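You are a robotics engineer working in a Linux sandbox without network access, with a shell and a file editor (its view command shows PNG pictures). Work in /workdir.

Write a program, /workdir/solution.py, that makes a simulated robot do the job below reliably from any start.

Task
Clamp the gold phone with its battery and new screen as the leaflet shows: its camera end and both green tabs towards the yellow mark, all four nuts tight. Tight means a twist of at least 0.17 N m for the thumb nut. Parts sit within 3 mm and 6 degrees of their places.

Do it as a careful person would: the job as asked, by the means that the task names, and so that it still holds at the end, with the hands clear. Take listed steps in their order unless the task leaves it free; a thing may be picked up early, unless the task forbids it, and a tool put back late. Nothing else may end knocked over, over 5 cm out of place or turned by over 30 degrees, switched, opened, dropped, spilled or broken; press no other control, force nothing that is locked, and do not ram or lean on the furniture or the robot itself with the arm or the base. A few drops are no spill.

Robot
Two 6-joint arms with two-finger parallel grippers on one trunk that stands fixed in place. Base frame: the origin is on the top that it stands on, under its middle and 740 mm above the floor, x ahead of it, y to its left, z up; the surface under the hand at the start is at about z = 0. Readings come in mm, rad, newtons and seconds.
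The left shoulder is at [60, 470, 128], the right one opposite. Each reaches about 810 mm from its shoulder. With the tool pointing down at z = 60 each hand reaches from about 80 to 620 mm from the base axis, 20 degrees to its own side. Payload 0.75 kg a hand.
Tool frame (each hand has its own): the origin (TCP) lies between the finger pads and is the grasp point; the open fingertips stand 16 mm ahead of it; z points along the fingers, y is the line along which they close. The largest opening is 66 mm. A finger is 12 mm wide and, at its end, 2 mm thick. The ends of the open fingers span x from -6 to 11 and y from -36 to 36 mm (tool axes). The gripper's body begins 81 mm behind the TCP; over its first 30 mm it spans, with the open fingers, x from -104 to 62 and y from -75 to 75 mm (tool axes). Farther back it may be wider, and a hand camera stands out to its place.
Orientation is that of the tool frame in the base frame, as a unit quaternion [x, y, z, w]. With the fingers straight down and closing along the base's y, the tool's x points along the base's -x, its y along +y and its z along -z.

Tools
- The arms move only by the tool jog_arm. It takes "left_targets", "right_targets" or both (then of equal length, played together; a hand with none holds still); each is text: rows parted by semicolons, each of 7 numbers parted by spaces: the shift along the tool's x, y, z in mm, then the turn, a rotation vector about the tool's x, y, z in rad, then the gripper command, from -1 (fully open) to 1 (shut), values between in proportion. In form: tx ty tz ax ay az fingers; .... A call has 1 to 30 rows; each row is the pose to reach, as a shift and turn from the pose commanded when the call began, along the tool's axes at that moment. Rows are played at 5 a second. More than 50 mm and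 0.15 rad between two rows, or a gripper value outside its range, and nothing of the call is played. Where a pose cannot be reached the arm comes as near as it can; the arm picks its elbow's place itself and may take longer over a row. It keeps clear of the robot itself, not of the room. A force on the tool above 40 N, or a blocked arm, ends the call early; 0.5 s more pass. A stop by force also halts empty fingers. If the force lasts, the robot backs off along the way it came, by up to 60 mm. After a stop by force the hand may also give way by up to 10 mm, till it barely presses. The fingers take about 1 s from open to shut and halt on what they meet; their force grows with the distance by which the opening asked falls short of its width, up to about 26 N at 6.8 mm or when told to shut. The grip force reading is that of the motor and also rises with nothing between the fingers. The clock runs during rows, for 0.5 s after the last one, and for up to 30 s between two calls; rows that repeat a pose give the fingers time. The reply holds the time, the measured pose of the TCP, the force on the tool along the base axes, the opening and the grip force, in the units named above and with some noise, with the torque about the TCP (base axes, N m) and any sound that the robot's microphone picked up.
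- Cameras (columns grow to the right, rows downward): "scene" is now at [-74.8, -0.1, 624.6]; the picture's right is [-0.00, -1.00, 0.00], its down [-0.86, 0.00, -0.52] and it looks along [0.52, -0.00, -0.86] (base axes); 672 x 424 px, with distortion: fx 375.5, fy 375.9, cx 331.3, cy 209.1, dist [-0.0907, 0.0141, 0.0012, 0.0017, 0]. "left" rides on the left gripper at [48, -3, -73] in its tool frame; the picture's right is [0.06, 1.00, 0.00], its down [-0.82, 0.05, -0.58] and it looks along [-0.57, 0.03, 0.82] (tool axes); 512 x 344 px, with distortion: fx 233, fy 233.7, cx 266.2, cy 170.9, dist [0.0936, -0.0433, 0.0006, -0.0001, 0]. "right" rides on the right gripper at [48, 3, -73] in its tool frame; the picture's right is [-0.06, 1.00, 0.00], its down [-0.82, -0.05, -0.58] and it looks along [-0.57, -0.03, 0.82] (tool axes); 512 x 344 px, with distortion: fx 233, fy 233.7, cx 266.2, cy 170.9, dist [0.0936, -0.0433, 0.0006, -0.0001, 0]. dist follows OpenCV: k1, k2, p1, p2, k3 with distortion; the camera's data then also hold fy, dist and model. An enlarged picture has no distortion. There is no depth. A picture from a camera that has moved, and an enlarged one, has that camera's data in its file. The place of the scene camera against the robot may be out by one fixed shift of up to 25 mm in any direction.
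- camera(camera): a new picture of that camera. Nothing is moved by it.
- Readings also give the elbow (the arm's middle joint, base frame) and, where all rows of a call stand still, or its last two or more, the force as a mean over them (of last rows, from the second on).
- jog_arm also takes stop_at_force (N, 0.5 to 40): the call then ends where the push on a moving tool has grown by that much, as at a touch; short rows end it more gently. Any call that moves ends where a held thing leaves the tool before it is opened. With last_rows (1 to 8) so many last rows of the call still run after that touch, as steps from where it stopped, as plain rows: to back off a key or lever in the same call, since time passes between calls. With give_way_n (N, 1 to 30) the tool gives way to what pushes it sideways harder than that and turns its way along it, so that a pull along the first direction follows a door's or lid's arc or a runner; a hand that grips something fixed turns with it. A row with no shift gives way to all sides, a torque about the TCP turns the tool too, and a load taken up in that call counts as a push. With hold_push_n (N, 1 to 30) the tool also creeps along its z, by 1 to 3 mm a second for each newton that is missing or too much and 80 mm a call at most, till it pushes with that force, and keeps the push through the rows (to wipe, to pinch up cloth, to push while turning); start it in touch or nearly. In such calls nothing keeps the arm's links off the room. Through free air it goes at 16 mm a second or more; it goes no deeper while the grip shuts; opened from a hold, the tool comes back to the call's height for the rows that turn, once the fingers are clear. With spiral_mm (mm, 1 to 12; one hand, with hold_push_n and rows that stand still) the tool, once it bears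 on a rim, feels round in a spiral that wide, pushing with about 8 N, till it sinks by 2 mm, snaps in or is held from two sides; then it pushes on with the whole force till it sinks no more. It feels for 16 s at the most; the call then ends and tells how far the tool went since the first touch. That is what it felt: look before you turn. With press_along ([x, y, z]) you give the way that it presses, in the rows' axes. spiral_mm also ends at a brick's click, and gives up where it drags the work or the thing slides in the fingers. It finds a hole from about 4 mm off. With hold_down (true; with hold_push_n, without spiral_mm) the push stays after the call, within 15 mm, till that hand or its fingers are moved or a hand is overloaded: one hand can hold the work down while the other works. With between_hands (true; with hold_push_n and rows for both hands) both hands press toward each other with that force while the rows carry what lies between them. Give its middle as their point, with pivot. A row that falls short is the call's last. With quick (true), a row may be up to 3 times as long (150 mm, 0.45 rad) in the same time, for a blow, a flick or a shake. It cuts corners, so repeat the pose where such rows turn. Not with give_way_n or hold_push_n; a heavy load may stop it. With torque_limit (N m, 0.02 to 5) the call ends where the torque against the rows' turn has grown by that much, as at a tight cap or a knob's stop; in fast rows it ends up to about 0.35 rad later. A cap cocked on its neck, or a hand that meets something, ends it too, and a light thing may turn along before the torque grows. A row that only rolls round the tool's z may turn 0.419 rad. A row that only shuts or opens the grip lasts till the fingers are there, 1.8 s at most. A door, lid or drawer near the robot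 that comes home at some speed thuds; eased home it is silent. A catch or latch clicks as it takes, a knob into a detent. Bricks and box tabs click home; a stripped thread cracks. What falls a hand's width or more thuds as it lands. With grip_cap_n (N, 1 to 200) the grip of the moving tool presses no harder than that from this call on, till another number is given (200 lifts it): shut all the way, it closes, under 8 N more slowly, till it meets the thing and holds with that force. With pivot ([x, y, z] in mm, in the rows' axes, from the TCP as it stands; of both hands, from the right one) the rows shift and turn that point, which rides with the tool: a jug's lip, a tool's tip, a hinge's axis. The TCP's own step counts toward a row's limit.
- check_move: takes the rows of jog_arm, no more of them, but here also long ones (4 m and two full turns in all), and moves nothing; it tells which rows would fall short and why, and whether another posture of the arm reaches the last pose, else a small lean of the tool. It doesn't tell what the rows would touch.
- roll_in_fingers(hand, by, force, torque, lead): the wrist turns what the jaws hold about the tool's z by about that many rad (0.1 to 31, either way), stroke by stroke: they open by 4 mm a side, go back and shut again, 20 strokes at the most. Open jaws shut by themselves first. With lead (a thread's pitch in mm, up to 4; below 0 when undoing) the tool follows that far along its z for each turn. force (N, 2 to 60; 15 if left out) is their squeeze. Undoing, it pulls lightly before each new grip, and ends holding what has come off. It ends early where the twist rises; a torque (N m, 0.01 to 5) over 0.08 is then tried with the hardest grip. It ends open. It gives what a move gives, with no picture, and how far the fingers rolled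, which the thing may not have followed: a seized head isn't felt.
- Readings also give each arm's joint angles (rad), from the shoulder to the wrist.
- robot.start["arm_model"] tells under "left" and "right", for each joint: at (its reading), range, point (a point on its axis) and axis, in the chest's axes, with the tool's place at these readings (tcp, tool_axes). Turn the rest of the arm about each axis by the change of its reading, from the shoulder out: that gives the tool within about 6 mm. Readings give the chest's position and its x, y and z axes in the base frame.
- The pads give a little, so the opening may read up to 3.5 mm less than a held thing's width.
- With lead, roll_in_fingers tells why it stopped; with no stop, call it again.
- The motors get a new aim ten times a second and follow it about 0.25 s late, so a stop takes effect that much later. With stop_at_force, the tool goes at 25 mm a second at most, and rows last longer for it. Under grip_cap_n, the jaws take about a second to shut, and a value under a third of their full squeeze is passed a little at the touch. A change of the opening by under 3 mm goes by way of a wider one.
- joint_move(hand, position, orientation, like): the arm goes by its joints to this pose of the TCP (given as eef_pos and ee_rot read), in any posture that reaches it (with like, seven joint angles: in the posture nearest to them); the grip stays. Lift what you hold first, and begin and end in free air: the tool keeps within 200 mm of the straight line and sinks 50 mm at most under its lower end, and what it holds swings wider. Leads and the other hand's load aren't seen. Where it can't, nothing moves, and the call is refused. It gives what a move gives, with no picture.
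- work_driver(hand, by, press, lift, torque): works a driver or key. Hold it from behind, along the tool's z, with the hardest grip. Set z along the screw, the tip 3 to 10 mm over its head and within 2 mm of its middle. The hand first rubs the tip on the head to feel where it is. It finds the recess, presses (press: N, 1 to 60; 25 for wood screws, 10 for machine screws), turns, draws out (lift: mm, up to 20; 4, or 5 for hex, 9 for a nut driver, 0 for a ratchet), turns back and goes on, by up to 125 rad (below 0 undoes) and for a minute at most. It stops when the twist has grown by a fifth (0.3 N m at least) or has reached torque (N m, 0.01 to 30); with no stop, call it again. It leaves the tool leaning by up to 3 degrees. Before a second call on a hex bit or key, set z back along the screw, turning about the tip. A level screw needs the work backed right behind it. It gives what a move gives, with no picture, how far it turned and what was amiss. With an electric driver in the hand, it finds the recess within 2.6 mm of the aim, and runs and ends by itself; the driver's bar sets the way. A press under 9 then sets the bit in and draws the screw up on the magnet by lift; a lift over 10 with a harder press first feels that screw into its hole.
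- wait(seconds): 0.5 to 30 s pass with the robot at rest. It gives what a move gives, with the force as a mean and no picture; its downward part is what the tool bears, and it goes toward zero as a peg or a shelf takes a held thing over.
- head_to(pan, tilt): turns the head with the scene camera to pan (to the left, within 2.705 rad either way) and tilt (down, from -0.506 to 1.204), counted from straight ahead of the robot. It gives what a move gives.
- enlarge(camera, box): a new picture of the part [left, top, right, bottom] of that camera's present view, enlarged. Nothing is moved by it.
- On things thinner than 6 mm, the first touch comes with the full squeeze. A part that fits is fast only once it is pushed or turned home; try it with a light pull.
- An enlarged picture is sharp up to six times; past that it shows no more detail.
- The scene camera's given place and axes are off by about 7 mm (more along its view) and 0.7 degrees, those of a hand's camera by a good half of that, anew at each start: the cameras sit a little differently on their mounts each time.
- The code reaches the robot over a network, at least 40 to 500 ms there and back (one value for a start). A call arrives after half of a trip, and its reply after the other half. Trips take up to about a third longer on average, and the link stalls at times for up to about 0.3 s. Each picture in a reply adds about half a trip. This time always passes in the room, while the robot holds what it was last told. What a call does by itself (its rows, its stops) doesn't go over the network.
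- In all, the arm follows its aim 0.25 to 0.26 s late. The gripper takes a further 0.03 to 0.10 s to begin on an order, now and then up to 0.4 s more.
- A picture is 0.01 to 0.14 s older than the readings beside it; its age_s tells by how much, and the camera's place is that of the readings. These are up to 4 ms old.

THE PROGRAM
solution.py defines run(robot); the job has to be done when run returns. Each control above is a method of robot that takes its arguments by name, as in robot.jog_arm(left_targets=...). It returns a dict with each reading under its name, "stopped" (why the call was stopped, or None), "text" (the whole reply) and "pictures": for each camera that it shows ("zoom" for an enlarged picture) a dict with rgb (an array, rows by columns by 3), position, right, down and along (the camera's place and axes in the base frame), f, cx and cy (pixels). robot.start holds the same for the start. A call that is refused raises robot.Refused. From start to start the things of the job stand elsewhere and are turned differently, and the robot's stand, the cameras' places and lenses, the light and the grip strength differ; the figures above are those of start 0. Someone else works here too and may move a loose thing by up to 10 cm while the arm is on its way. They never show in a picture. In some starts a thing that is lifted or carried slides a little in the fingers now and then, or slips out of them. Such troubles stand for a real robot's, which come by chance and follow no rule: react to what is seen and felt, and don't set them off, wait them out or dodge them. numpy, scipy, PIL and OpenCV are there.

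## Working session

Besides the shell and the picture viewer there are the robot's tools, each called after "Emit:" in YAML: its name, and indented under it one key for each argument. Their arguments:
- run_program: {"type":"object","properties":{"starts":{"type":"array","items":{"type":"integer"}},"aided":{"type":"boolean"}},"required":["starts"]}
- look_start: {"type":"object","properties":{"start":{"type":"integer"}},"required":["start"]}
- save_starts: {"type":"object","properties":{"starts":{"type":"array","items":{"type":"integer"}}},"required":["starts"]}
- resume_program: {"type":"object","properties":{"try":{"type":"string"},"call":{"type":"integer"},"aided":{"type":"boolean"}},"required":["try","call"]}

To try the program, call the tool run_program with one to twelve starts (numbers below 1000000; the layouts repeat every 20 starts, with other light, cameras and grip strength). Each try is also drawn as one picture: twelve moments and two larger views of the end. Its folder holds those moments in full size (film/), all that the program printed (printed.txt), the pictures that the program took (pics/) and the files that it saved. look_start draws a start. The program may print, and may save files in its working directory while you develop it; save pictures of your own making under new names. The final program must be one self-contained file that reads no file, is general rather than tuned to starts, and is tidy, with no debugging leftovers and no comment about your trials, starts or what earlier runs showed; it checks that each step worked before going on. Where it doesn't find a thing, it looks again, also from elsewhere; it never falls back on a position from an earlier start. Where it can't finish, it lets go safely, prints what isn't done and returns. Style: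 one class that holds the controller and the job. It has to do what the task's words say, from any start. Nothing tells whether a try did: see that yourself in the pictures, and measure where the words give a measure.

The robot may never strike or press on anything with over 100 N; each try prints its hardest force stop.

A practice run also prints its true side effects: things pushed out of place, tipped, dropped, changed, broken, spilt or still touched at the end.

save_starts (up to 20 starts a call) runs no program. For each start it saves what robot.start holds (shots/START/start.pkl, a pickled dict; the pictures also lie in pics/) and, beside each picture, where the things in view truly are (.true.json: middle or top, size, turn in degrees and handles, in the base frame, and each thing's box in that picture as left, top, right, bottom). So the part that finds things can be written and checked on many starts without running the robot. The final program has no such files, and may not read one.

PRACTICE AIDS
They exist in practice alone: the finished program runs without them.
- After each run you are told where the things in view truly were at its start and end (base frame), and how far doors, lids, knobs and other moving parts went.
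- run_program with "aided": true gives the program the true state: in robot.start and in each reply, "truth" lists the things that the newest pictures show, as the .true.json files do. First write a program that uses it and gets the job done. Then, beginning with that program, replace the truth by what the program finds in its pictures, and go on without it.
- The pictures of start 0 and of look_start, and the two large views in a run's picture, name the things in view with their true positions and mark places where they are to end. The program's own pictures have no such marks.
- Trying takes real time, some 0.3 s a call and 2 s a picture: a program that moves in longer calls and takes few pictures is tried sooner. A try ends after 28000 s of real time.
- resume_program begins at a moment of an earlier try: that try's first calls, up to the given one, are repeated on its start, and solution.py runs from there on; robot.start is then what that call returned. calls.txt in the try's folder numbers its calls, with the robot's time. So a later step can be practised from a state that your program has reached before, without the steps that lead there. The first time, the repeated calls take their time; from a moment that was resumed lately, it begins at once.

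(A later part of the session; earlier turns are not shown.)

```bash
cd /workdir && cat src/c_parts.py src/d_pictures.py
```

```text
# ---------------------------------------------------------------- the parts
# A part's frame has its origin under its middle, with z up as it sits in the clamp.

HALF_TURN, FLIP = rot_z(np.pi), rot_y(np.pi)
EITHER_WAY = [np.eye(3), HALF_TURN, FLIP, FLIP @ HALF_TURN]
PAD = np.array([3.0, 0.0, TIP])
ANY_LEAN = (0, 15, 30, 45, 60, 75, 90, 135)
BAY = -12.0


def grips(width, middle, extent, tips, leans=ANY_LEAN[:7], turn=np.eye(3), cost=0.0, pad=PAD):
    """Ways to take a part across its y axis (after the turn). The pads meet a face with this middle and
    extent; tips: how far above the face's lower edge the fingertips end, the best first."""
    result = []
    for lean, side, (rank, tip) in product(sorted({*leans, *(-lean for lean in leans)}), (0, np.pi), enumerate(tips)):
        tool = rot_y(lean * DEG) @ pointing_down(side)
        place = middle + tool[:, 2] * (abs(tool[:, 2]) @ extent - tip)
        result.append(Record(pose=pose(turn=turn) @ pose(place, tool) @ pose(-np.array(pad)), width=width,
                             cost=cost + 0.5 * rank))
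    return result


def make_kind(lumps, edges, tubes=(), spots=(), spins=(np.eye(3),), stances=(np.eye(3),), twin=HALF_TURN,
              patch=None, riser=0.0, **more):
    """spins: the turns that leave it the same; twin: one that nearly does; stances: the ways it can stand;
    colour: that of a patch of this half size, as colour_features gives it; force: how hard to grip it;
    riser: the height of the block that it is likely to lie on."""
    shape = make_shape(lumps, edges, tubes, spots, stances=stances, riser=riser, **more)
    shape.twin, *shape.spins = (pose(shape.middle, turn) @ pose(-shape.middle) for turn in (twin, *spins))
    shape.radius = np.linalg.norm(shape.points - shape.middle, axis=1).max()
    shape.patch, shape.round = np.array(patch or np.ptp(shape.points, axis=0)[:2] / 2), len(spins) > 4
    return shape


def corner_stop():
    def outline(leg):
        return np.array([(0.1, 0.1), (24.9, 0.1), (24.9, leg), (leg, leg), (leg, 24.9), (0.1, 24.9)]) - 12.5

    holes = ((6.8, -6.8), (-6.8, 6.8))
    edges = rim(outline(9.15), 28, 1, 1.5) + rim(outline(11), 0, -1, 1.5) + uprights(outline(11), 0, 24.2, 1.5)
    edges += line((12.5, -1.5, 24.2), (-1.5, -1.5, 24.2), (0, 1, 0), (0, 0.85, 0.5), 1.5)
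    edges += line((-1.5, 12.5, 24.2), (-1.5, -1.5, 24.2), (1, 0, 0), (0.85, 0, 0.5), 1.5)
    edges += [row for hole in holes for row in rim(circle(2.7, hole, 10), 0, -1, polarity=-1, flat=True)]
    leg = np.vstack([block((-12.5, 12.5), (-12.5, -1.5), (0, 24.2)), block((-12.5, 12.5), (-12.5, -3.5), [28])])
    return make_kind([leg, leg[:, [1, 0, 2]]], edges, spots=[((*hole, 0), (-7, -7, 0), -1, DARK) for hole in holes],
                     stances=[np.eye(3), rot_x(90 * DEG), rot_y(-90 * DEG), FLIP], colour=(0, 0, 0.35), force=20,
                     twin=rot(unit(np.array([1, 1, 0])) * np.pi),
                     grips=grips(25, (-7, 0, 14), (5.5, 0, 14), (7, 11, 14), ANY_LEAN)
                     + grips(25, (-7, 0, 14), (5.5, 0, 14), (7, 11, 14), ANY_LEAN, rot_z(90 * DEG)))


def slab(half, height, corner, tips, details=(), lumps=(), **more):
    outline = rectangle(half[0] - 0.1, half[1] - 0.25, corner)
    edges = rim(outline, height - 0.5, 1, 3) + rim(outline, 0.5, -1, 3) + list(details)
    more.setdefault("grips", [])
    middle = (0, 0, height / 2)
    more["grips"] += grips(2 * half[0], middle, middle, tips, (0, 15), rot_z(90 * DEG), pad=(0.5, 0, TIP))
    return make_kind([prism(outline, 0, height), *lumps], edges, **more)


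def pattern(outline, z, polarity=0):
    return rim(outline, z, 1, 3, polarity, True)


def cross_bar():
    holes = [row for y in (52, -52) for z, up in ((10, 1), (0, -1))
             for row in rim(circle(3.6, (0, y), 12), z, up, flat=True)]
    aside = [grip for x in (-40, -18, 18, 40)
             for grip in grips(20, (x, 0, 5), (0, 0, 5), (2, 4), ANY_LEAN[:4], rot_z(90 * DEG), (x / 28) ** 2)]
    return slab((10, 63), 10, 0, (2, 4), holes, spins=EITHER_WAY,
                stances=[np.eye(3), rot_y(90 * DEG)], grips=aside, colour=(-0.46, 0.52, -0.65), force=20)


def pressure_plate():
    knob = rim(circle(9), 27.5, 1) + pattern(circle(9), 8, -1)
    by_knob = [grip for turn in turns(12)[:6] for grip in grips(18, (0, 0, 18), (0, 0, 10), (3,), (0, 15), turn)]
    return slab((29, 62), 8, 5.5, (), knob, [post(9, 8, 27.5)], tubes=[(0, 0, 9, 8, 27.5)],
                spins=[np.eye(3), HALF_TURN], grips=by_knob, colour=(0, 0, -1.2), patch=(10, 10), force=200)


def ring():
    edges = rim(circle(8.9, count=36), 9.4, 1) + rim(circle(8.9, count=36), 0.6, -1)
    edges += rim(circle(3.4, count=16), 10, 1, flat=True) + rim(circle(3.4, count=16), 0, -1, flat=True)
    return make_kind([post(9, 0, 10)], edges, [(0, 0, 9, 0, 10)], spins=turns(24) + [turn @ FLIP for turn in turns(24)],
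                     stances=[np.eye(3), rot_x(90 * DEG)], colour=(0.47, -0.75, -0.3), force=8,
                     grips=grips(18, (0, 0, 5), (0, 0, 5), (1.5, 3.5)))


def thumb_nut():
    edges = rim(circle(12, count=36), 13.7, 1) + rim(circle(12, count=36), 4.7, -1) + rim(circle(6.7), 0.7, -1)
    edges += rim(circle(3.2, count=16), 13.7, 1, flat=True) + rim(circle(4.1, count=16), 0.7, -1, flat=True)
    return make_kind([post(12, 4.7, 14), post(6.7, 0, 4.7)], edges, [(0, 0, 12, 4.7, 13.7)], spins=turns(24),
                     stances=[np.eye(3), rot_x(90 * DEG), FLIP], colour=(0.22, -0.85, -0.5), force=20, twin=FLIP,
                     grips=grips(24, (0, 0, 9), (0, 0, 5), (0, 3), ANY_LEAN, pad=(0.5, 0, TIP)))


KINDS = {
    "corner stop": corner_stop(),
    "silicone mat": slab((29, 62), 5, 5.8, (2,), spins=EITHER_WAY, colour=(0.92, -0.2, -0.47), force=8,
                         riser=RISER),
    "gold phone": slab((29, 62), 8, 3, (3.5,), pattern(rectangle(23.5, 37.45, 0, (0, BAY)), 8)
                       + pattern(rectangle(25.9, 15.4, 0, (0, 43.4)), 8, -1), colour=(0.17, -0.35, -0.2),
                       force=20, riser=RISER,
                       spots=[((x, y, 8), (x, -55, 8), 1, GREEN) for x in (-23.5, 23.5) for y in (31, 44)]),
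    "battery": slab((22, 36), 5, 2, (2.5,), colour=(-0.28, 0.55, -0.55), force=12, riser=RISER,
                    spots=[((0, 31.5, 5), (0, -33, 5), 1, GREEN)]),
    "new screen": slab((29, 62), 3, 5.8, (-1.5, -0.5, 0.7), pattern(rectangle(24.6, 47, 0, (0, -1.1)), 3, -1),
                       colour=(0, 0, -1.15), patch=(25, 47), force=12, riser=RISER,
                       spots=[((-17.5, 53.5, 3), (17.5, -54, 3), 1, GREEN)]),
    "foam pad": slab((29, 62), 8, 5.8, (1.5, 3), spins=EITHER_WAY, colour=(-0.6, -0.42, -0.29), force=6,
                     riser=RISER),
    "pressure plate": pressure_plate(),
    "cross bar": cross_bar(),
    "buffer ring": ring(),
    "thumb nut": thumb_nut(),
}


def make_steps():
    """The leaflet's steps: a part, its seat on the clamp, how far above that it must fit in and how far
    above it the fingertips may land on what lies below."""
    steps = [("corner stop", pose((27.8 * u, 60.7 * v, PLATE_TOP), turn), PIN_TOP)
             for (u, v), turn in zip(QUARTERS, turns(4))]
    steps += [("silicone mat", pose((0, 0, 20)), 48), ("gold phone", pose((0, 0, 25)), 48),
              ("battery", pose((0, BAY, 28)), 33), ("new screen", pose((0, 0, 33)), 48),
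              ("foam pad", pose((0, 0, 36)), 48), ("pressure plate", pose((0, 0, 44)), 48)]
    steps += [("cross bar", pose((0, y, COLLAR_TOP), rot_z(90 * DEG)), STUD_TOP) for y in (-30, 30)]
    steps += [("buffer ring", pose((*stud, COLLAR_TOP + 10)), STUD_TOP) for stud in STUDS]
    steps += [("thumb nut", pose((*STUDS[k], COLLAR_TOP + 20)), STUD_TOP) for k in (0, 2, 1, 3)]
    drops = {"silicone mat": 4, "battery": 3.2, "new screen": 2}
    return [Record(kind=kind, seat=seat, entry=top - seat[2, 3], drop=drops.get(kind, 0)) for kind, seat, top in steps]


STEPS = make_steps()
TIPS = [np.eye(3)] + [rot(axis * 15 * DEG) for axis in np.vstack([np.eye(3)[:2], -np.eye(3)[:2]])]


def standing(shape, place, turn):
    """The pose of a part, turned this way, that touches the ground with its middle over the place."""
    T = pose(turn=turn) @ pose(-shape.middle)
    return pose(place - UP * apply(T, shape.points)[:, 2].min()) @ T

# ---------------------------------------------------------------- pictures

def make_view(picture, camera, blockers=()):
    """A picture with the pose of its camera and the bodies that may hide things in it."""
    smooth = cv2.GaussianBlur(picture["rgb"].astype(np.float32), (0, 0), 0.7)
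    return Record(rgb=smooth, image=np.sqrt(smooth + 8), camera=camera, blockers=list(blockers), slopes={},
                  size=np.array(smooth.shape[1::-1]), centre=np.array([picture["cx"], picture["cy"]]),
                  focal=np.array([picture["f"], picture.get("fy", picture["f"])]),
                  distortion=np.array(picture.get("dist", np.zeros(5)), float))


def stated_pose(picture):
    axes = np.array([picture["right"], picture["down"], picture["along"]], float).T
    return pose(picture["position"], rot(rotvec(axes)))


def project(view, points):
    """Pixels of points in the work frame; what lies behind the camera goes far outside."""
    local = apply(inverse(view.camera), points)
    depth = np.maximum(local[..., 2], 1.0)
    x, y = local[..., 0] / depth, local[..., 1] / depth
    k1, k2, p1, p2 = view.distortion[:4]
    r2 = np.minimum(x * x + y * y, 2.2)
    gain = 1 + k1 * r2 + k2 * r2 * r2
    pixels = np.stack([x * gain + 2 * p1 * x * y + p2 * (r2 + 2 * x * x),
                       y * gain + p1 * (r2 + 2 * y * y) + 2 * p2 * x * y], -1) * view.focal + view.centre
    return np.where(local[..., 2:] > 10, pixels, -1e4)


def ray_hit(view, pixel, height):
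    """Where the ray of a pixel meets a level plane (lens distortion left out)."""
    ray = view.camera[:3, :3] @ np.r_[(pixel - view.centre) / view.focal, 1]
    return view.camera[:3, 3] + ray * (height - view.camera[2, 3]) / ray[2]


def magnification(view, point):
    """Pixels to a millimetre at this point."""
    return view.focal[0] / max(apply(inverse(view.camera), point)[2], 20)


def inside(view, pixels, border=3):
    return ((pixels > border) & (pixels < view.size - 1 - border)).all(-1)


def sample(image, pixels):
    pixels = pixels.astype(np.float32)
    return cv2.remap(image, pixels[..., 0], pixels[..., 1], cv2.INTER_LINEAR, borderMode=cv2.BORDER_REPLICATE)


def hidden(points, eye, bodies, grow):
    """Which points have one of the bodies, grown by so much, between them and the eye."""
    result = np.zeros(len(points), bool)
    middle = points.sum(0) / max(len(points), 1)
    way, spread = unit(eye - middle), np.linalg.norm(points - middle, axis=1).max(initial=0)
    for other in bodies:
        offset = (other.low + other.high) / 2 - middle
        apart = np.linalg.norm(offset - way * max(offset @ way, 0)) - np.linalg.norm(other.high - other.low) / 2
        for solid in other.solids if apart < spread + 1 else ():
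            enter, leave = passage(points, eye - points, solid, grow)
            result |= np.maximum(enter, 0) < np.minimum(leave, 1)
    return result


def in_sight(view, shape, T, points):
    """Which of these points of a shape the view shows."""
    eye, placed = view.camera[:3, 3], apply(T, points)
    own = Record(solids=shape.solids, low=shape.points.min(0), high=shape.points.max(0))
    return (inside(view, project(view, placed)) & ~hidden(points, apply(inverse(T), eye), [own], -0.5)
            & ~hidden(placed, eye, view.blockers, 0.7))


def visible_edges(view, shape, T):
    """The shape's edge samples that the view shows, with its round walls' outlines added."""
    eye = apply(inverse(T), view.camera[:3, 3])
    edges = shape.edges
    toward = unit(eye - edges[:, :3])
    facing = np.maximum((toward * edges[:, 6:9]).sum(1), (toward * edges[:, 9:12]).sum(1))
    edges = [edges[facing > 0.1]]
    for x, y, radius, z0, z1 in shape.tubes:
        dx, dy = eye[:2] - (x, y)
        for side in (1, -1) if np.hypot(dx, dy) > 1.5 * radius else ():
            normal = rot_z(np.arctan2(dy, dx) + side * np.arccos(radius / np.hypot(dx, dy)))[:, 0]
            foot = radius * normal + (x, y, 0)
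            edges.append(line(foot + UP * (z0 + 1), foot + UP * (z1 - 1), normal, normal, 2))
    edges = np.vstack(edges)
    return edges[in_sight(view, shape, T, edges[:, :3])]


def outline_normals(view, edges, T):
    pixels = project(view, apply(T, edges[:, :3]))
    along = unit(project(view, apply(T, edges[:, :3] + 0.3 * edges[:, 3:6])) - pixels)
    outward = project(view, apply(T, edges[:, :3] + 0.3 * edges[:, 9:12])) - pixels
    normals = np.c_[along[:, 1], -along[:, 0]]
    return pixels, normals * np.where((outward * normals).sum(1) < 0, -1, 1)[:, None]


def edge_strength(change, polarity):
    return np.where(polarity * change.sum(-1) > 0, 0, np.linalg.norm(change, axis=-1))


def match_edges(view, edges, T, reach):
    """For each sample the nearest clear edge within reach pixels: its place, normal and weight."""
    pixels, normals = outline_normals(view, edges, T)
    steps = np.arange(-reach - 1.5, reach + 1.6, 0.5)
    across = pixels[:, None] + steps[None, :, None] * normals[:, None]
    along = (normals[:, ::-1] * (1, -1))[:, None]
    profile = np.mean([sample(view.image, across + k * along) for k in (-1.5, -0.5, 0.5, 1.5)], axis=0)
    strength, steps = edge_strength(profile[:, 2:] - profile[:, :-2], edges[:, 12:]), steps[1:-1]
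    middle = strength[:, 1:-1]
    peaks = (middle >= strength[:, 2:]) & (middle > strength[:, :-2])
    merit = peaks * np.minimum(middle, 1.2) * np.exp(-0.75 * (steps[1:-1] / reach) ** 2)
    best, rows = merit.argmax(1) + 1, np.arange(len(edges))
    a, b, c = (strength[rows, best + k] for k in (-1, 0, 1))
    offset = steps[best] + np.clip(0.25 * (a - c) / np.minimum(a - 2 * b + c, -1e-6), -0.5, 0.5)
    weight = np.clip((b - 0.12) / 0.25, 0, 1) * (merit.max(1) > 0)
    return pixels + offset[:, None] * normals, normals, weight


def spot_evidence(view, shape, T):
    """From 1 if the shape's marks show where this pose has them to -1 if they don't; 0 if unseen."""
    votes = []
    for mark, plain, up, colour in shape.spots:
        points = np.array([mark, plain], float)
        facing = up * unit(apply(inverse(T), view.camera[:3, 3]) - mark)[2] > 0.2
        if facing and in_sight(view, shape, T, points).all():
            patch = apply(T, points[:, None] + block((-1.2, 0, 1.2), (-1.2, 0, 1.2), [0]))
            marked, unmarked = (sample(view.image, project(view, patch)) @ colour).max(1)
            votes.append(np.clip(marked - unmarked - 1, -1, 1))
    return np.mean(votes or 0)


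def fit_shape(views, shape, T, reaches, slack, prior=None, axes=np.eye(3)):
    """Refine a pose on the pictures' edges, sought within these reaches (pixels) in turn. slack:
    how far it may lie from the prior, along and about the axes. The score is the share of edges found."""
    prior = T if prior is None else prior
    stiffness = np.diag(1 / np.square(slack))
    for reach in reaches:
        seen = [(view, visible_edges(view, shape, T)) for view in views]
        seen = [(view, edges) for view, edges in seen if len(edges) >= 12]
        if not seen:
            return Record(pose=T, score=0.0, merit=0.0, count=0.0, information=stiffness)
        matches = [match_edges(view, edges, T, reach) for view, edges in seen]
        targets, normals, weight = (np.concatenate(column) for column in zip(*matches))
        for _ in range(3):
            trials = [T] + [displaced(T, nudge * 1e-3, axes) for nudge in np.eye(6)]
            pixels = np.hstack([project(view, np.array([apply(trial, edges[:, :3]) for trial in trials]))
                                for view, edges in seen])
            miss = ((targets - pixels[0]) * normals).sum(1)
            jacobian = ((pixels[1:] - pixels[0]) * normals).sum(2).T / 1e-3
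            trusted = 0.3 * jacobian.T * weight / (1 + (miss / (0.35 * reach)) ** 2) ** 2
            step = np.linalg.solve(trusted @ jacobian + stiffness,
                                   trusted @ miss + stiffness @ deviation(T, prior, axes))
            T = displaced(T, step, axes)
    found = weight * np.exp(-((miss - jacobian @ step) / (0.5 * reaches[-1])) ** 2)
    return Record(pose=T, score=found.mean(), count=found.sum(), information=trusted @ jacobian,
                  merit=found.mean() + 0.2 * spot_evidence(views[0], shape, T))


def search_shape(view, shape, poses, radius, blur, keep):
    """Slide each trial pose over the picture by up to radius pixels; return the best few."""
    if blur not in view.slopes:
        soft = cv2.GaussianBlur(view.image, (0, 0), blur) * (blur / 8)
        view.slopes[blur] = [cv2.Sobel(soft, -1, *order) for order in ((1, 0), (0, 1))]
    grid = np.linspace(-radius, radius, 2 * int(radius / blur / 1.2) + 3)
    shifts = np.array([shift for shift in product(grid, grid) if np.hypot(*shift) <= radius * 1.1])
    results = []
    for T in poses:
        edges = visible_edges(view, shape, T)
        if len(edges) < 12:
            continue
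        edges = edges[np.linspace(0, len(edges) - 1, min(len(edges), 110)).astype(int)]
        pixels, normals = outline_normals(view, edges, T)
        slid = pixels + shifts[:, None]
        change = sum(sample(slope, slid) * normals[:, [k]] for k, slope in enumerate(view.slopes[blur]))
        merit = (np.tanh(edge_strength(change, edges[:, 12]) / 0.9) * inside(view, slid)).mean(1)
        anchor = apply(T, edges[:, :3].mean(0))
        pixel = project(view, anchor)
        move = ray_hit(view, pixel + shifts[merit.argmax()], anchor[2]) - ray_hit(view, pixel, anchor[2])
        results.append((merit.max(), pose(move) @ T))
    return [T for _, T in sorted(results, key=lambda result: -result[0])[:keep]]


def locate(view, shape, poses, radius, blur, slack, keep=4, axes=np.eye(3)):
    """The best fit that a search from these trial poses leads to."""
    reaches = [reach for reach in (12, 8, 5, 3) if reach <= 3 * blur] + [2, 2]
    best = Record(pose=poses[0], score=0.0, merit=0.0, count=0.0)
    for T in search_shape(view, shape, poses, radius, blur, keep):
        best = max(best, fit_shape([view], shape, T, reaches, slack, axes=axes), key=lambda fit: fit.merit)
    while True:
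        again = fit_shape([view], shape, best.pose, reaches[:1] + reaches, slack, axes=axes)
        if again.merit < best.merit + 0.02:
            return best
        best = again


def peaks(response, places, spacing, count):
    """The places of a map's highest values, with the values, at least spacing apart."""
    response, result = response.copy(), []
    for _ in range(count):
        best = np.unravel_index(response.argmax(), response.shape)
        result.append((places[best], response[best]))
        response[np.linalg.norm(places - places[best], axis=-1) < spacing] = -np.inf
    return result


def colour_features(rgb, grey):
    """Red against green, blue against green and brightness, as logarithms against this grey."""
    red, green, blue = np.moveaxis(np.log((rgb + 10) / (grey + 10)), -1, 0)
    return np.stack([red - green, blue - green, (red + green + blue) / 3], -1)


def likeness(features, colour):
    """From 0 to 1: how much more the pixels look like this colour than like the board, table or clamp."""
    own, *others = (np.square((features - c) / (0.14, 0.16, 0.22)).sum(-1)
                    for c in (colour, (0, 0, 0), TABLE_BLUE, (0, 0.07, -0.56)))
    return (np.exp(-own / 10) * (1 + np.tanh((np.min(others, axis=0) - own) / 2)) / 2).astype(np.float32)


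def silhouettes(view, bodies):
    mask = np.zeros(view.rgb.shape[:2], np.uint8)
    for other in bodies:
        pixels = project(view, other.points)
        pixels = pixels[pixels[:, 0] > -1e4]
        if len(pixels):
            cv2.fillConvexPoly(mask, cv2.convexHull(pixels.round().astype(np.int32)), 1)
    return mask


def best_patch(seen, half, cell):
    """The cell and heading at which a rectangle of this half size takes in most of a map, and its border least."""
    span = np.arange(-(max(half) + 24) // cell, (max(half) + 24) // cell + 1) * cell
    options = []
    for heading in np.arange(0, np.pi, 10 * DEG) if max(half) > 30 else [0]:
        offset = abs(level_grid(span, span, 0) @ rot_z(heading))[..., :2]
        outside, weight = (offset - half).max(-1), 1 - 0.1 * np.square(offset / half).sum(-1)
        response = cv2.filter2D(seen, -1, np.float32(weight * (outside < 2) - 0.5 * ((outside > 4) & (outside < 13))))
        options.append((response.max(), np.unravel_index(response.argmax(), seen.shape), heading))
    return max(options)[1:]


def level_grid(xs, ys, z):
    return np.stack(np.meshgrid(xs, ys, [z]), -1)[:, :, 0].astype(float)
```

```bash
cd /workdir && cat src/e_control.py src/f_survey.py
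```

```text
# ---------------------------------------------------------------- the job

CELL, HOVER = 3.0, 45.0
SEEK = [np.zeros(3)] * 2 + [turn @ (radius, 0, 0) for radius in (1.1, 2.2) for turn in turns(5)]


class Setback(Exception):
    """Something did not go as planned; the step is begun again from a new look."""


def pace(length):
    """The share of a way, this many full steps long, done at each row; it eases in and out."""
    rows = np.arange(int(np.ceil(length + 1.5)) if length > 0.05 else 1)
    speeds = np.minimum(1, np.minimum(rows + 0.6, rows[::-1] + 0.4) / 1.6)
    return np.cumsum(speeds) / speeds.sum()


def trimmed(T, shift):
    """The tool pose with its fingertips shifted; sideways by the wrist alone, which has the least play."""
    x, y, z = shift @ T[:3, :3]
    return T @ pose((0, 0, z - HAND_LENGTH), rot(np.array([-y, x, 0]) / (HAND_LENGTH + TIP))) @ pose((0, 0, HAND_LENGTH))


def steps_between(T, other, step):
    change = deviation(T, other)
    return max(np.linalg.norm(change[:3]) / step, np.linalg.norm(change[3:]) / 0.125)


class ClampJob:
    def __init__(self, robot):
        self.robot, self.reading = robot, robot.start
        self.origin = np.eye(4)
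        self.offsets = {hand: np.zeros(6) for hand in HANDS}
        self.mount = dict(CAMERA_MOUNT)
        self.command = {hand: self.joints(hand) for hand in HANDS}
        self.trim = np.zeros(3)
        self.opening = {hand: MAX_GAP for hand in HANDS}
        self.parked = set()
        self.clamp = np.eye(4)
        self.scene = self.chart = self.grey = self.hold = None
        self.sightings, self.furniture, self.board, self.parts = [], [], [], []

    # ------------------------------------------------------------ moving an arm

    def call(self, name, **arguments):
        reply = getattr(self.robot, name)(**arguments)
        if "left_eef_pos" in reply:
            self.reading = reply
        return reply

    def joints(self, hand):
        """The joint readings, refined by the finer reading of the tool's pose."""
        q = np.array(self.reading[f"{hand}_joint angles"], float)[[0, 1, 3, 4, 5, 6]]
        read = pose(self.reading[f"{hand}_eef_pos"], Rotation.from_quat(self.reading[f"{hand}_ee_rot"]).as_matrix())
        T, weight = forward(hand, q), np.repeat([10, 1500], 3)
        slopes = np.array([deviation(T, forward(hand, q + nudge * 1e-5)) * weight for nudge in np.eye(6)]) / 1e-5
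        return q + np.linalg.solve(slopes @ slopes.T + 1e6 * np.eye(6), slopes @ (deviation(T, read) * weight))

    def tool(self, hand, q=None):
        """Where the tool truly is, now or at these joint readings."""
        return self.origin @ forward(hand, (self.joints(hand) if q is None else q) + self.offsets[hand])

    def angles(self, hand, T):
        """The joint readings that put the tool at this pose; None if the arm can't take it."""
        q = solve_joints(hand, inverse(self.origin) @ T)
        if q is not None and (JOINT_LOW < q).all() and (q < JOINT_HIGH).all():
            return q - self.offsets[hand]
        return None

    def near(self, hand, T, reach=604.0):
        return self.origin @ within_reach(hand, inverse(self.origin) @ T, reach)

    def send(self, hand, commands, **options):
        """Play joint commands as rows; if the robot stops early, tell why."""
        rows, before = [], self.command[hand]
        for q in commands:
            count = int(steps_between(forward(hand, before), forward(hand, q), 41) / 1.17) + 1
            rows += list(np.linspace(before, q, count + 1)[1:])
            before = q
        self.parked.discard(hand)
        for first in range(0, len(rows), 30):
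            start, batch = inverse(forward(hand, self.command[hand])), rows[first:first + 30]
            grip = 1 - 2 * self.opening[hand] / MAX_GAP
            text = ";".join(" ".join(f"{value:.6f}" for value in (*untwist(start @ forward(hand, q)), grip))
                            for q in batch)
            self.command[hand] = batch[-1]
            if self.call("jog_arm", **{f"{hand}_targets": text}, **options)["stopped"]:
                reason, q = self.reading["stopped"], self.joints(hand)
                self.joint_move(hand, q - sag_and_play(q)[0])
                return reason
        return None

    def lead(self, hand, path, rest=True):
        """Lead the joints along a path of readings, commanding each ahead by its sag and play."""
        before, way, commands = self.joints(hand), np.zeros(6), []
        for q in path:
            moves = abs(q - before) > np.where(way == 0, (2.5e-3, 1e-3, 1e-3, 3e-4, 3e-4, 3e-3), 3e-4)
            way, before = np.where(moves, np.sign(q - before), way), np.where(moves, q, before)
            sag, play = sag_and_play(before)
            commands.append(before - sag + way * play)
        stopped = self.send(hand, commands + [commands[-1], before - sag] * rest)
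        if stopped:
            raise Setback(stopped)

    def straight(self, hand, start, target, step=36):
        change = deviation(start, target)
        return [self.angles(hand, self.near(hand, displaced(start, change * share)))
                for share in pace(steps_between(start, target, step))]

    def glide(self, hand, *targets, step=36, rest=True):
        """Move the tool in straight lines through the targets, by at most step mm a row."""
        poses = [self.tool(hand)] + [trimmed(target, self.trim) for target in targets]
        path = [q for start, end in zip(poses, poses[1:]) for q in self.straight(hand, start, end, step)]
        if any(q is None for q in path):
            raise Setback("a pose is out of reach")
        self.lead(hand, path, rest)

    def miss(self, hand, target):
        """How far the fingertips lie from where the target has them."""
        return apply(self.tool(hand), PAD) - apply(target, PAD)

    def settle(self, hand, target, sideways, upright, tries=6):
        """Come down onto the target again and again, aiming better, until within these distances of it."""
        for attempt in range(tries):
            self.glide(hand, *[raised(target, 4)] * (attempt > 0), target, step=4)
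            miss, patience = self.miss(hand, target), 1 + attempt / tries
            if np.hypot(*miss[:2]) < sideways * patience and abs(miss[2]) < upright * patience:
                return True
            self.trim = np.clip(self.trim - miss * (0.8 if attempt < 2 else 0.5), -6, 6)
        return False

    def set_fingers(self, hand, opening, **options):
        self.opening[hand] = min(opening, MAX_GAP)
        self.send(hand, [self.command[hand]] * 2, **options)

    def joint_move(self, hand, q):
        T = forward(hand, q)
        self.call("joint_move", hand=hand, position=T[:3, 3].tolist(), like=np.insert(q, 2, 0).tolist(),
                  orientation=Rotation.from_matrix(T[:3, :3]).as_quat().tolist())
        self.command[hand] = q

    def hand_bodies(self, hand, T, opening=None):
        gap = self.reading[f"{hand}_finger_gap"] if opening is None else opening
        return [body(fingers(round(gap)), T), body(PALM, T)]

    def ground(self):
        """What a loose part may rest on."""
        return self.board + [body(CLAMP, self.clamp)] + [body(part.shape, part.pose) for part in self.parts if part.step]

    def obstacles(self, but=None):
        held = self.hold and self.hold.part
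        return self.furniture + self.board + [body(CLAMP, self.clamp)] * bool(self.board and but is not self) + [
            body(part.shape, part.pose) for part in self.parts if part is not but and part is not held]

    def route(self, hand, target, margin):
        """A path to the target that rises, swings over what is in the way and comes down again."""
        start, obstacles = self.tool(hand), self.obstacles()

        def free(q):
            T = self.tool(hand, q)
            moving = self.hand_bodies(hand, T)
            moving += [body(self.hold.part.shape, T @ self.hold.pose)] if self.hold else []
            return all(min(piece.low[2], clearance(piece, obstacles, margin)) >= margin for piece in moving)

        for rise, pull in product((0, 20, 45, 75, 110, 160), (0, 0.3, 0.6)):
            top = max(start[2, 3], target[2, 3]) + rise
            over = [self.near(hand, raised(T, top - T[2, 3]), 603) for T in (start, target)]
            ends = [self.angles(hand, T) for T in over]
            if any(q is None for q in ends):
                continue
            bend = pull * np.array([0, -1, 1, 0, 0, 0])
            curve = [ends[0] + (ends[1] - ends[0]) * t + bend * 4 * t * (1 - t) for t in np.linspace(0, 1, 25)]
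            poses = [forward(hand, q) for q in curve]
            done = np.cumsum([0] + [steps_between(a, b, 36) + 1e-6 for a, b in zip(poses, poses[1:])])
            swing_over = [np.array([np.interp(share * done[-1], done, joint) for joint in np.transpose(curve)])
                          for share in pace(done[-1])]
            path = self.straight(hand, start, over[0]) + swing_over + self.straight(hand, over[1], target)
            if all(q is not None for q in path) and all(free(q) for q in curve):
                return path
        return None

    def travel(self, hand, target, margin=14):
        other = HANDS[hand == "left"]
        if other not in self.parked:
            self.park(other)
        path, self.trim = self.route(hand, target, margin), np.zeros(3)
        if path is None:
            raise Setback("there is no free way")
        self.lead(hand, path)

    def park(self, hand):
        """Move a hand aside, out of the scene camera's and the other hand's way."""
        q = solve_joints(hand, pose(SHOULDER[hand] + (270, 0, 130), pointing_down()))
        path = self.route(hand, self.tool(hand, q), 25) if self.board else None
        if path is not None:
            self.lead(hand, path)
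        self.joint_move(hand, q)
        self.parked.add(hand)

    # ------------------------------------------------------------ looking

    def look(self, camera, points=None, but=None):
        """A new picture, enlarged round the points if some are given."""
        blockers = self.obstacles(but)
        if camera == "scene":
            place = self.scene.camera
        else:
            place = self.tool(camera) @ self.mount[camera]
            blockers += self.hand_bodies(camera, self.tool(camera))[:1]
            if self.hold and self.hold.part is not but:
                blockers.append(body(self.hold.part.shape, self.tool(camera) @ self.hold.pose))
        if points is not None:
            lens = self.scene if camera == "scene" else make_view(self.robot.start["pictures"][camera], place)
            pixels = project(lens, points).clip(0, lens.size - 1)
            low, high = pixels.min(0), pixels.max(0)
            half = lens.size / 2 * max(*((high - low) / lens.size), magnification(lens, points.mean(0)) / 4.5, 1 / 6)
            if half[0] < 0.4 * lens.size[0]:
                middle = np.clip((low + high) / 2, half + 1, lens.size - half - 2)
                box = np.r_[middle - half, middle + half].round().astype(int).tolist()
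                return make_view(self.call("enlarge", camera=camera, box=box)["pictures"]["zoom"], place, blockers)
        return make_view(self.call("camera", camera=camera)["pictures"][camera], place, blockers)

    def find_clamp(self):
        """Set the work frame and the scene camera's pose from the clamp: a dark plate on a light board."""
        picture = self.call("camera", camera="scene")["pictures"]["scene"]
        self.scene = view = make_view(picture, stated_pose(picture))
        places = level_grid(range(160, 650, 5), range(-400, 400, 5), PLATE_TOP)
        brightness = sample(view.image.max(2), project(view, places))
        darkness = cv2.blur(brightness, (64, 64)) - cv2.GaussianBlur(brightness, (0, 0), 10)
        slack = (30, 30, 25, 0.02, 0.02, 0.1)
        for place, _ in peaks(darkness, places, 90, 4):
            close = self.look("scene", place + block((-130, 130), (-130, 130), (0, 60)))
            fit = locate(close, CLAMP, [pose(place * (1, 1, 0), turn) for turn in turns(120)], 50, 4, slack, 8)
            if fit.merit > 0.6:
                heading = np.arctan2(fit.pose[1, 0], fit.pose[0, 0])
                self.origin = inverse(pose(fit.pose[:3, 3] * (1, 1, 0), rot_z(heading)))
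                view.camera = inverse(fit.pose) @ view.camera
                return True
        return False

    def find_furniture(self):
        """Locate the board under the clamp and the leaflet that leans behind it."""
        view, ahead = self.scene, self.origin[:3, :3]
        board = locate(view, BOARD, [pose(turn=rot_z(a * DEG)) for a in range(-9, 10, 3)], 24, 1.5,
                       (30, 30, 1, 0.002, 0.002, 0.05))
        trials = [pose(ahead @ (160, 0, 4), ahead @ rot_z((a - 90) * DEG) @ rot_x(60 * DEG)) for a in (-6, 0, 6)]
        leaflet = locate(view, LEAFLET, trials, 30, 1.5, (30, 30, 2, 0.05, 0.05, 0.1))
        self.board = [body(BOARD, board.pose)]
        self.furniture = [body(LEAFLET, leaflet.pose)] + [body(shape, self.origin) for shape in TRUNK]
        return board.score > 0.4

    def viewpoints(self, hand, count):
        """Tool poses, as unlike as can be, from which the hand's camera sees the clamp."""
        obstacles, options = self.obstacles(), []
        for turn, lean, tip in product(turns(12), (-35, -10, 15, 35), (-25, 0, 25)):
            T = pose((0, 0, 30), turn @ pointing_down(0, lean * DEG) @ rot_x(tip * DEG)) @ pose((25, 0, -130))
            q = self.angles(hand, T)
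            if (q is not None and q[2] > 0.5 and q[4] > 0.5 and abs(q[5]) < 2.4
                    and all(clearance(piece, obstacles, 45) >= 45 for piece in self.hand_bodies(hand, T))):
                options.append((T, q * (2, 2, 1.5, 1, 1, 0.6)))
        chosen = [min(options, key=lambda option: option[0][2, 2] + abs(option[1][5]))]
        while len(chosen) < count:
            chosen.append(max(options, key=lambda option: min(np.linalg.norm(option[1] - q) for _, q in chosen)))
        return [T for T, _ in chosen[:1] + sorted(chosen[1:], key=lambda option: option[1][5])]

    def note_sighting(self, hand, view, fit, on_clamp):
        spread = np.linalg.inv(fit.information + 1e-3 * np.eye(6))
        spread += np.diag([0.25 if on_clamp else 0.1] * 3 + [1.5e-3] * 3) ** 2
        self.sightings.append(Record(hand=hand, q=self.joints(hand), on_clamp=on_clamp, axes=fit.pose[:3, :3].T,
                                     seen=inverse(fit.pose) @ view.camera,
                                     weight=np.linalg.cholesky(np.linalg.inv(spread)).T))
        self.solve_errors()

    def calibrate(self, hand):
        """Look at the clamp from several sides to find the arm's and its camera's errors. In the mean of
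        these pictures only the fingers are sharp, which tells where they are against the camera."""
        seen, pictures = 0, []
        for T in self.viewpoints(hand, 7):
            self.travel(hand, T, 40)
            view = self.look(hand)
            view.blockers = self.hand_bodies(hand, self.tool(hand), MAX_GAP - 8)[:1]
            trials = [pose((0, 0, z), rot_z(a * DEG)) for z in (-20, 0, 20) for a in (-8, -4, 0, 4, 8)]
            fit = locate(view, CLAMP, trials, 40 if seen else 75, 4, (30, 30, 30, 0.1, 0.1, 0.1))
            pictures.append(view.image)
            if fit.score > 0.5:
                self.note_sighting(hand, view, fit, True)
                seen += 1
        view.image, view.camera, view.blockers, view.slopes = np.mean(pictures, axis=0), self.mount[hand], [], {}
        trials = [pose((0, 0, z), rot_z(a * DEG)) for z in range(-6, 7, 3) for a in (-2, 0, 2)]
        fit = locate(view, fingers(MAX_GAP), trials, 16, 1.5, (6, 6, 6, 0.005, 0.005, 0.03), 8)
        self.note_sighting(hand, view, fit, False)
        return seen >= 4 and fit.score > 0.5

    def solve_errors(self):
        """Fit the base's place, the joints' offsets and the cameras' mounts to all sightings."""
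        expected = np.r_[40, 40, 1.2, 0.04, ([0.02, 0.015, 0.015, 0.04, 0.04, 0.04] + [6] * 3 + [0.008] * 3) * 2]
        start = pose(self.origin[:3, 3] * (1, 1, 0), self.origin[:3, :3])

        def residuals(x):
            self.origin = start @ pose(x[:3], rot_z(x[3]))
            for hand, errors in zip(HANDS, x[4:].reshape(2, 12)):
                self.offsets[hand], self.mount[hand] = errors[:6], displaced(CAMERA_MOUNT[hand], errors[6:])
            rows = [x / expected]
            for s in self.sightings:
                camera = self.tool(s.hand, s.q) @ self.mount[s.hand] if s.on_clamp else self.mount[s.hand]
                rows.append(s.weight @ deviation(np.eye(4), s.seen @ inverse(camera), s.axes))
            return np.concatenate(rows)

        residuals(least_squares(residuals, np.zeros(len(expected)), x_scale=expected, loss="soft_l1", f_scale=2).x)
        self.furniture[1:] = [body(shape, self.origin) for shape in TRUNK]

    # ------------------------------------------------------------ finding the parts

    def rested(self, shape, T, eye, gap=0.0):
        """The pose slid along the line of sight until the part is this far above what is under it."""
        ground = self.ground()
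        for _ in range(3):
            ray = apply(T, shape.middle) - eye
            T = pose(ray / ray[2] * (30 + gap - height_above(apply(raised(T, 30), shape.points), ground))) @ T
        return T

    def identify(self, view, shape, place, headings):
        """The best fit of a part that stands or leans, in any of its ways, at about this place."""
        scale, eye, small = magnification(view, place), view.camera[:3, 3], shape.radius < 30
        stances = [(stance, 0.02 if small else 0.1, 0.03 * (k > 0)) for k, stance in enumerate(shape.stances)]
        stances += ([(rot_x(a * DEG), 0.3, 0.1) for a in (25, 55, -25, 150)] if small else
                    [(rot(np.array(lean) * DEG), 0.1, 0) for lean in ((9, 0, 0), (-9, 0, 0), (0, 12, 0), (0, -12, 0))])
        fits = []
        for stance, tilt, doubt in stances:
            middle = apply(self.rested(shape, pose(place, stance) @ pose(-shape.middle), eye, shape.riser),
                           shape.middle)
            trials = [pose(middle, rot_z(heading) @ stance) @ pose(-shape.middle)
                      for heading in ([0] if shape.round and abs(stance[2, 2]) > 0.99 else headings)]
            fit = locate(view, shape, trials, 16 * scale, max(2, scale),
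                         (20, 20, 2 if small else 6, tilt, tilt, 0.2))
            resting = self.rested(shape, fit.pose, eye, shape.riser)
            fit = fit_shape([view], shape, resting, (3, 2), (9, 9, 0.5, tilt, tilt, 0.2))
            fit.merit -= doubt
            fits.append(fit)
            if fit.merit > 0.7:
                break
        return max(fits, key=lambda fit: fit.merit)

    def coloured(self, view, shape, T):
        """How much of the part's patch of colour shows within its outline in the picture."""
        mask = silhouettes(view, [body(shape, T)]) > 0
        share = likeness(colour_features(view.rgb[mask], self.grey), shape.colour).sum() / max(mask.sum(), 1)
        return share * np.prod(np.ptp(shape.points, axis=0)[:2] / 2 / shape.patch) ** 0.6

    def search(self, kind, wanted):
        """Look closely at the patches of a part's colour that nothing known explains, till enough are found."""
        shape, view, chart = KINDS[kind], self.scene, self.chart
        alike, untried, doubtful = likeness(chart.features, shape.colour), chart.table.copy(), []

        def accept(fit):
            self.parts.append(Record(kind=kind, shape=shape, pose=fit.pose, step=None, mishaps=0))

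        while wanted > 0 and len(doubtful) < 7:
            known = silhouettes(view, self.furniture + [body(part.shape, part.pose) for part in self.parts])
            seen = sample(alike * (1 - cv2.dilate(known, np.ones((3, 3)))), chart.pixels) * untried
            cell, heading = best_patch(seen, shape.patch, CELL)
            place, reach = chart.places[cell], shape.radius + 16
            headings = np.arange(0, 360, 10 if shape.radius < 30 else 4) * DEG
            if max(shape.patch) > 30:
                headings = headings[abs(np.sin(headings - heading)) < 0.3]
            close = self.look("scene", place + block((-reach, reach), (-reach, reach), (-15, 15)))
            fit = self.identify(close, shape, place, headings)
            fit.merit *= 0.12 < self.coloured(close, shape, fit.pose) < 1.3
            if fit.merit > 0.58:
                accept(fit)
                wanted -= 1
            else:
                untried &= np.linalg.norm(chart.places - place, axis=-1) > min(shape.patch) + 6
                doubtful.append(fit)
        for fit in sorted(doubtful, key=lambda fit: -fit.merit):
            taken = any(np.linalg.norm((part.pose - fit.pose)[:3, 3]) < 20 for part in self.parts)
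            if wanted > 0 and fit.merit > 0.45 and not taken:
                accept(fit)
                wanted -= 1

    def draw_chart(self):
        """Take a scene picture and lay a grid of places over the table in it."""
        self.scene = view = self.look("scene")
        board = level_grid(range(-130, 130, 8), range(-370, 400, 8), 8)
        self.grey = np.median(sample(view.rgb, project(view, board)).reshape(-1, 3), axis=0)
        x, y = self.origin[:2, 3]
        places = level_grid(np.arange(x - 60, x + 780, CELL), np.arange(y - 630, y + 630, CELL), 15)
        pixels, features = project(view, places), colour_features(view.rgb, self.grey)
        blue = np.linalg.norm((sample(features, pixels) - TABLE_BLUE) * (1, 1, 0.3), axis=-1) < 0.13
        blue = cv2.morphologyEx(np.uint8(blue & inside(view, pixels)), cv2.MORPH_OPEN, np.ones((9, 9)))
        table = cv2.fillConvexPoly(np.zeros_like(blue), cv2.convexHull(cv2.findNonZero(blue)), 1)
        self.chart = Record(places=places, pixels=pixels, features=features, table=table > 0, bare=blue > 0)

    def survey(self):
        """With the hands aside, check that all is where it was and find what is not."""
        for hand in sorted(set(HANDS) - self.parked):
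            self.park(hand)
        self.draw_chart()
        self.parts = [part for part in self.parts if part.step or self.still_there(part)]
        for kind in sorted(KINDS, key=lambda kind: -max(KINDS[kind].patch)):
            wanted = sum(step.kind == kind for step in STEPS) - sum(part.kind == kind for part in self.parts)
            if wanted:
                self.search(kind, wanted)

    def still_there(self, part):
        return self.coloured(self.scene, part.shape, part.pose) > 0.1
```

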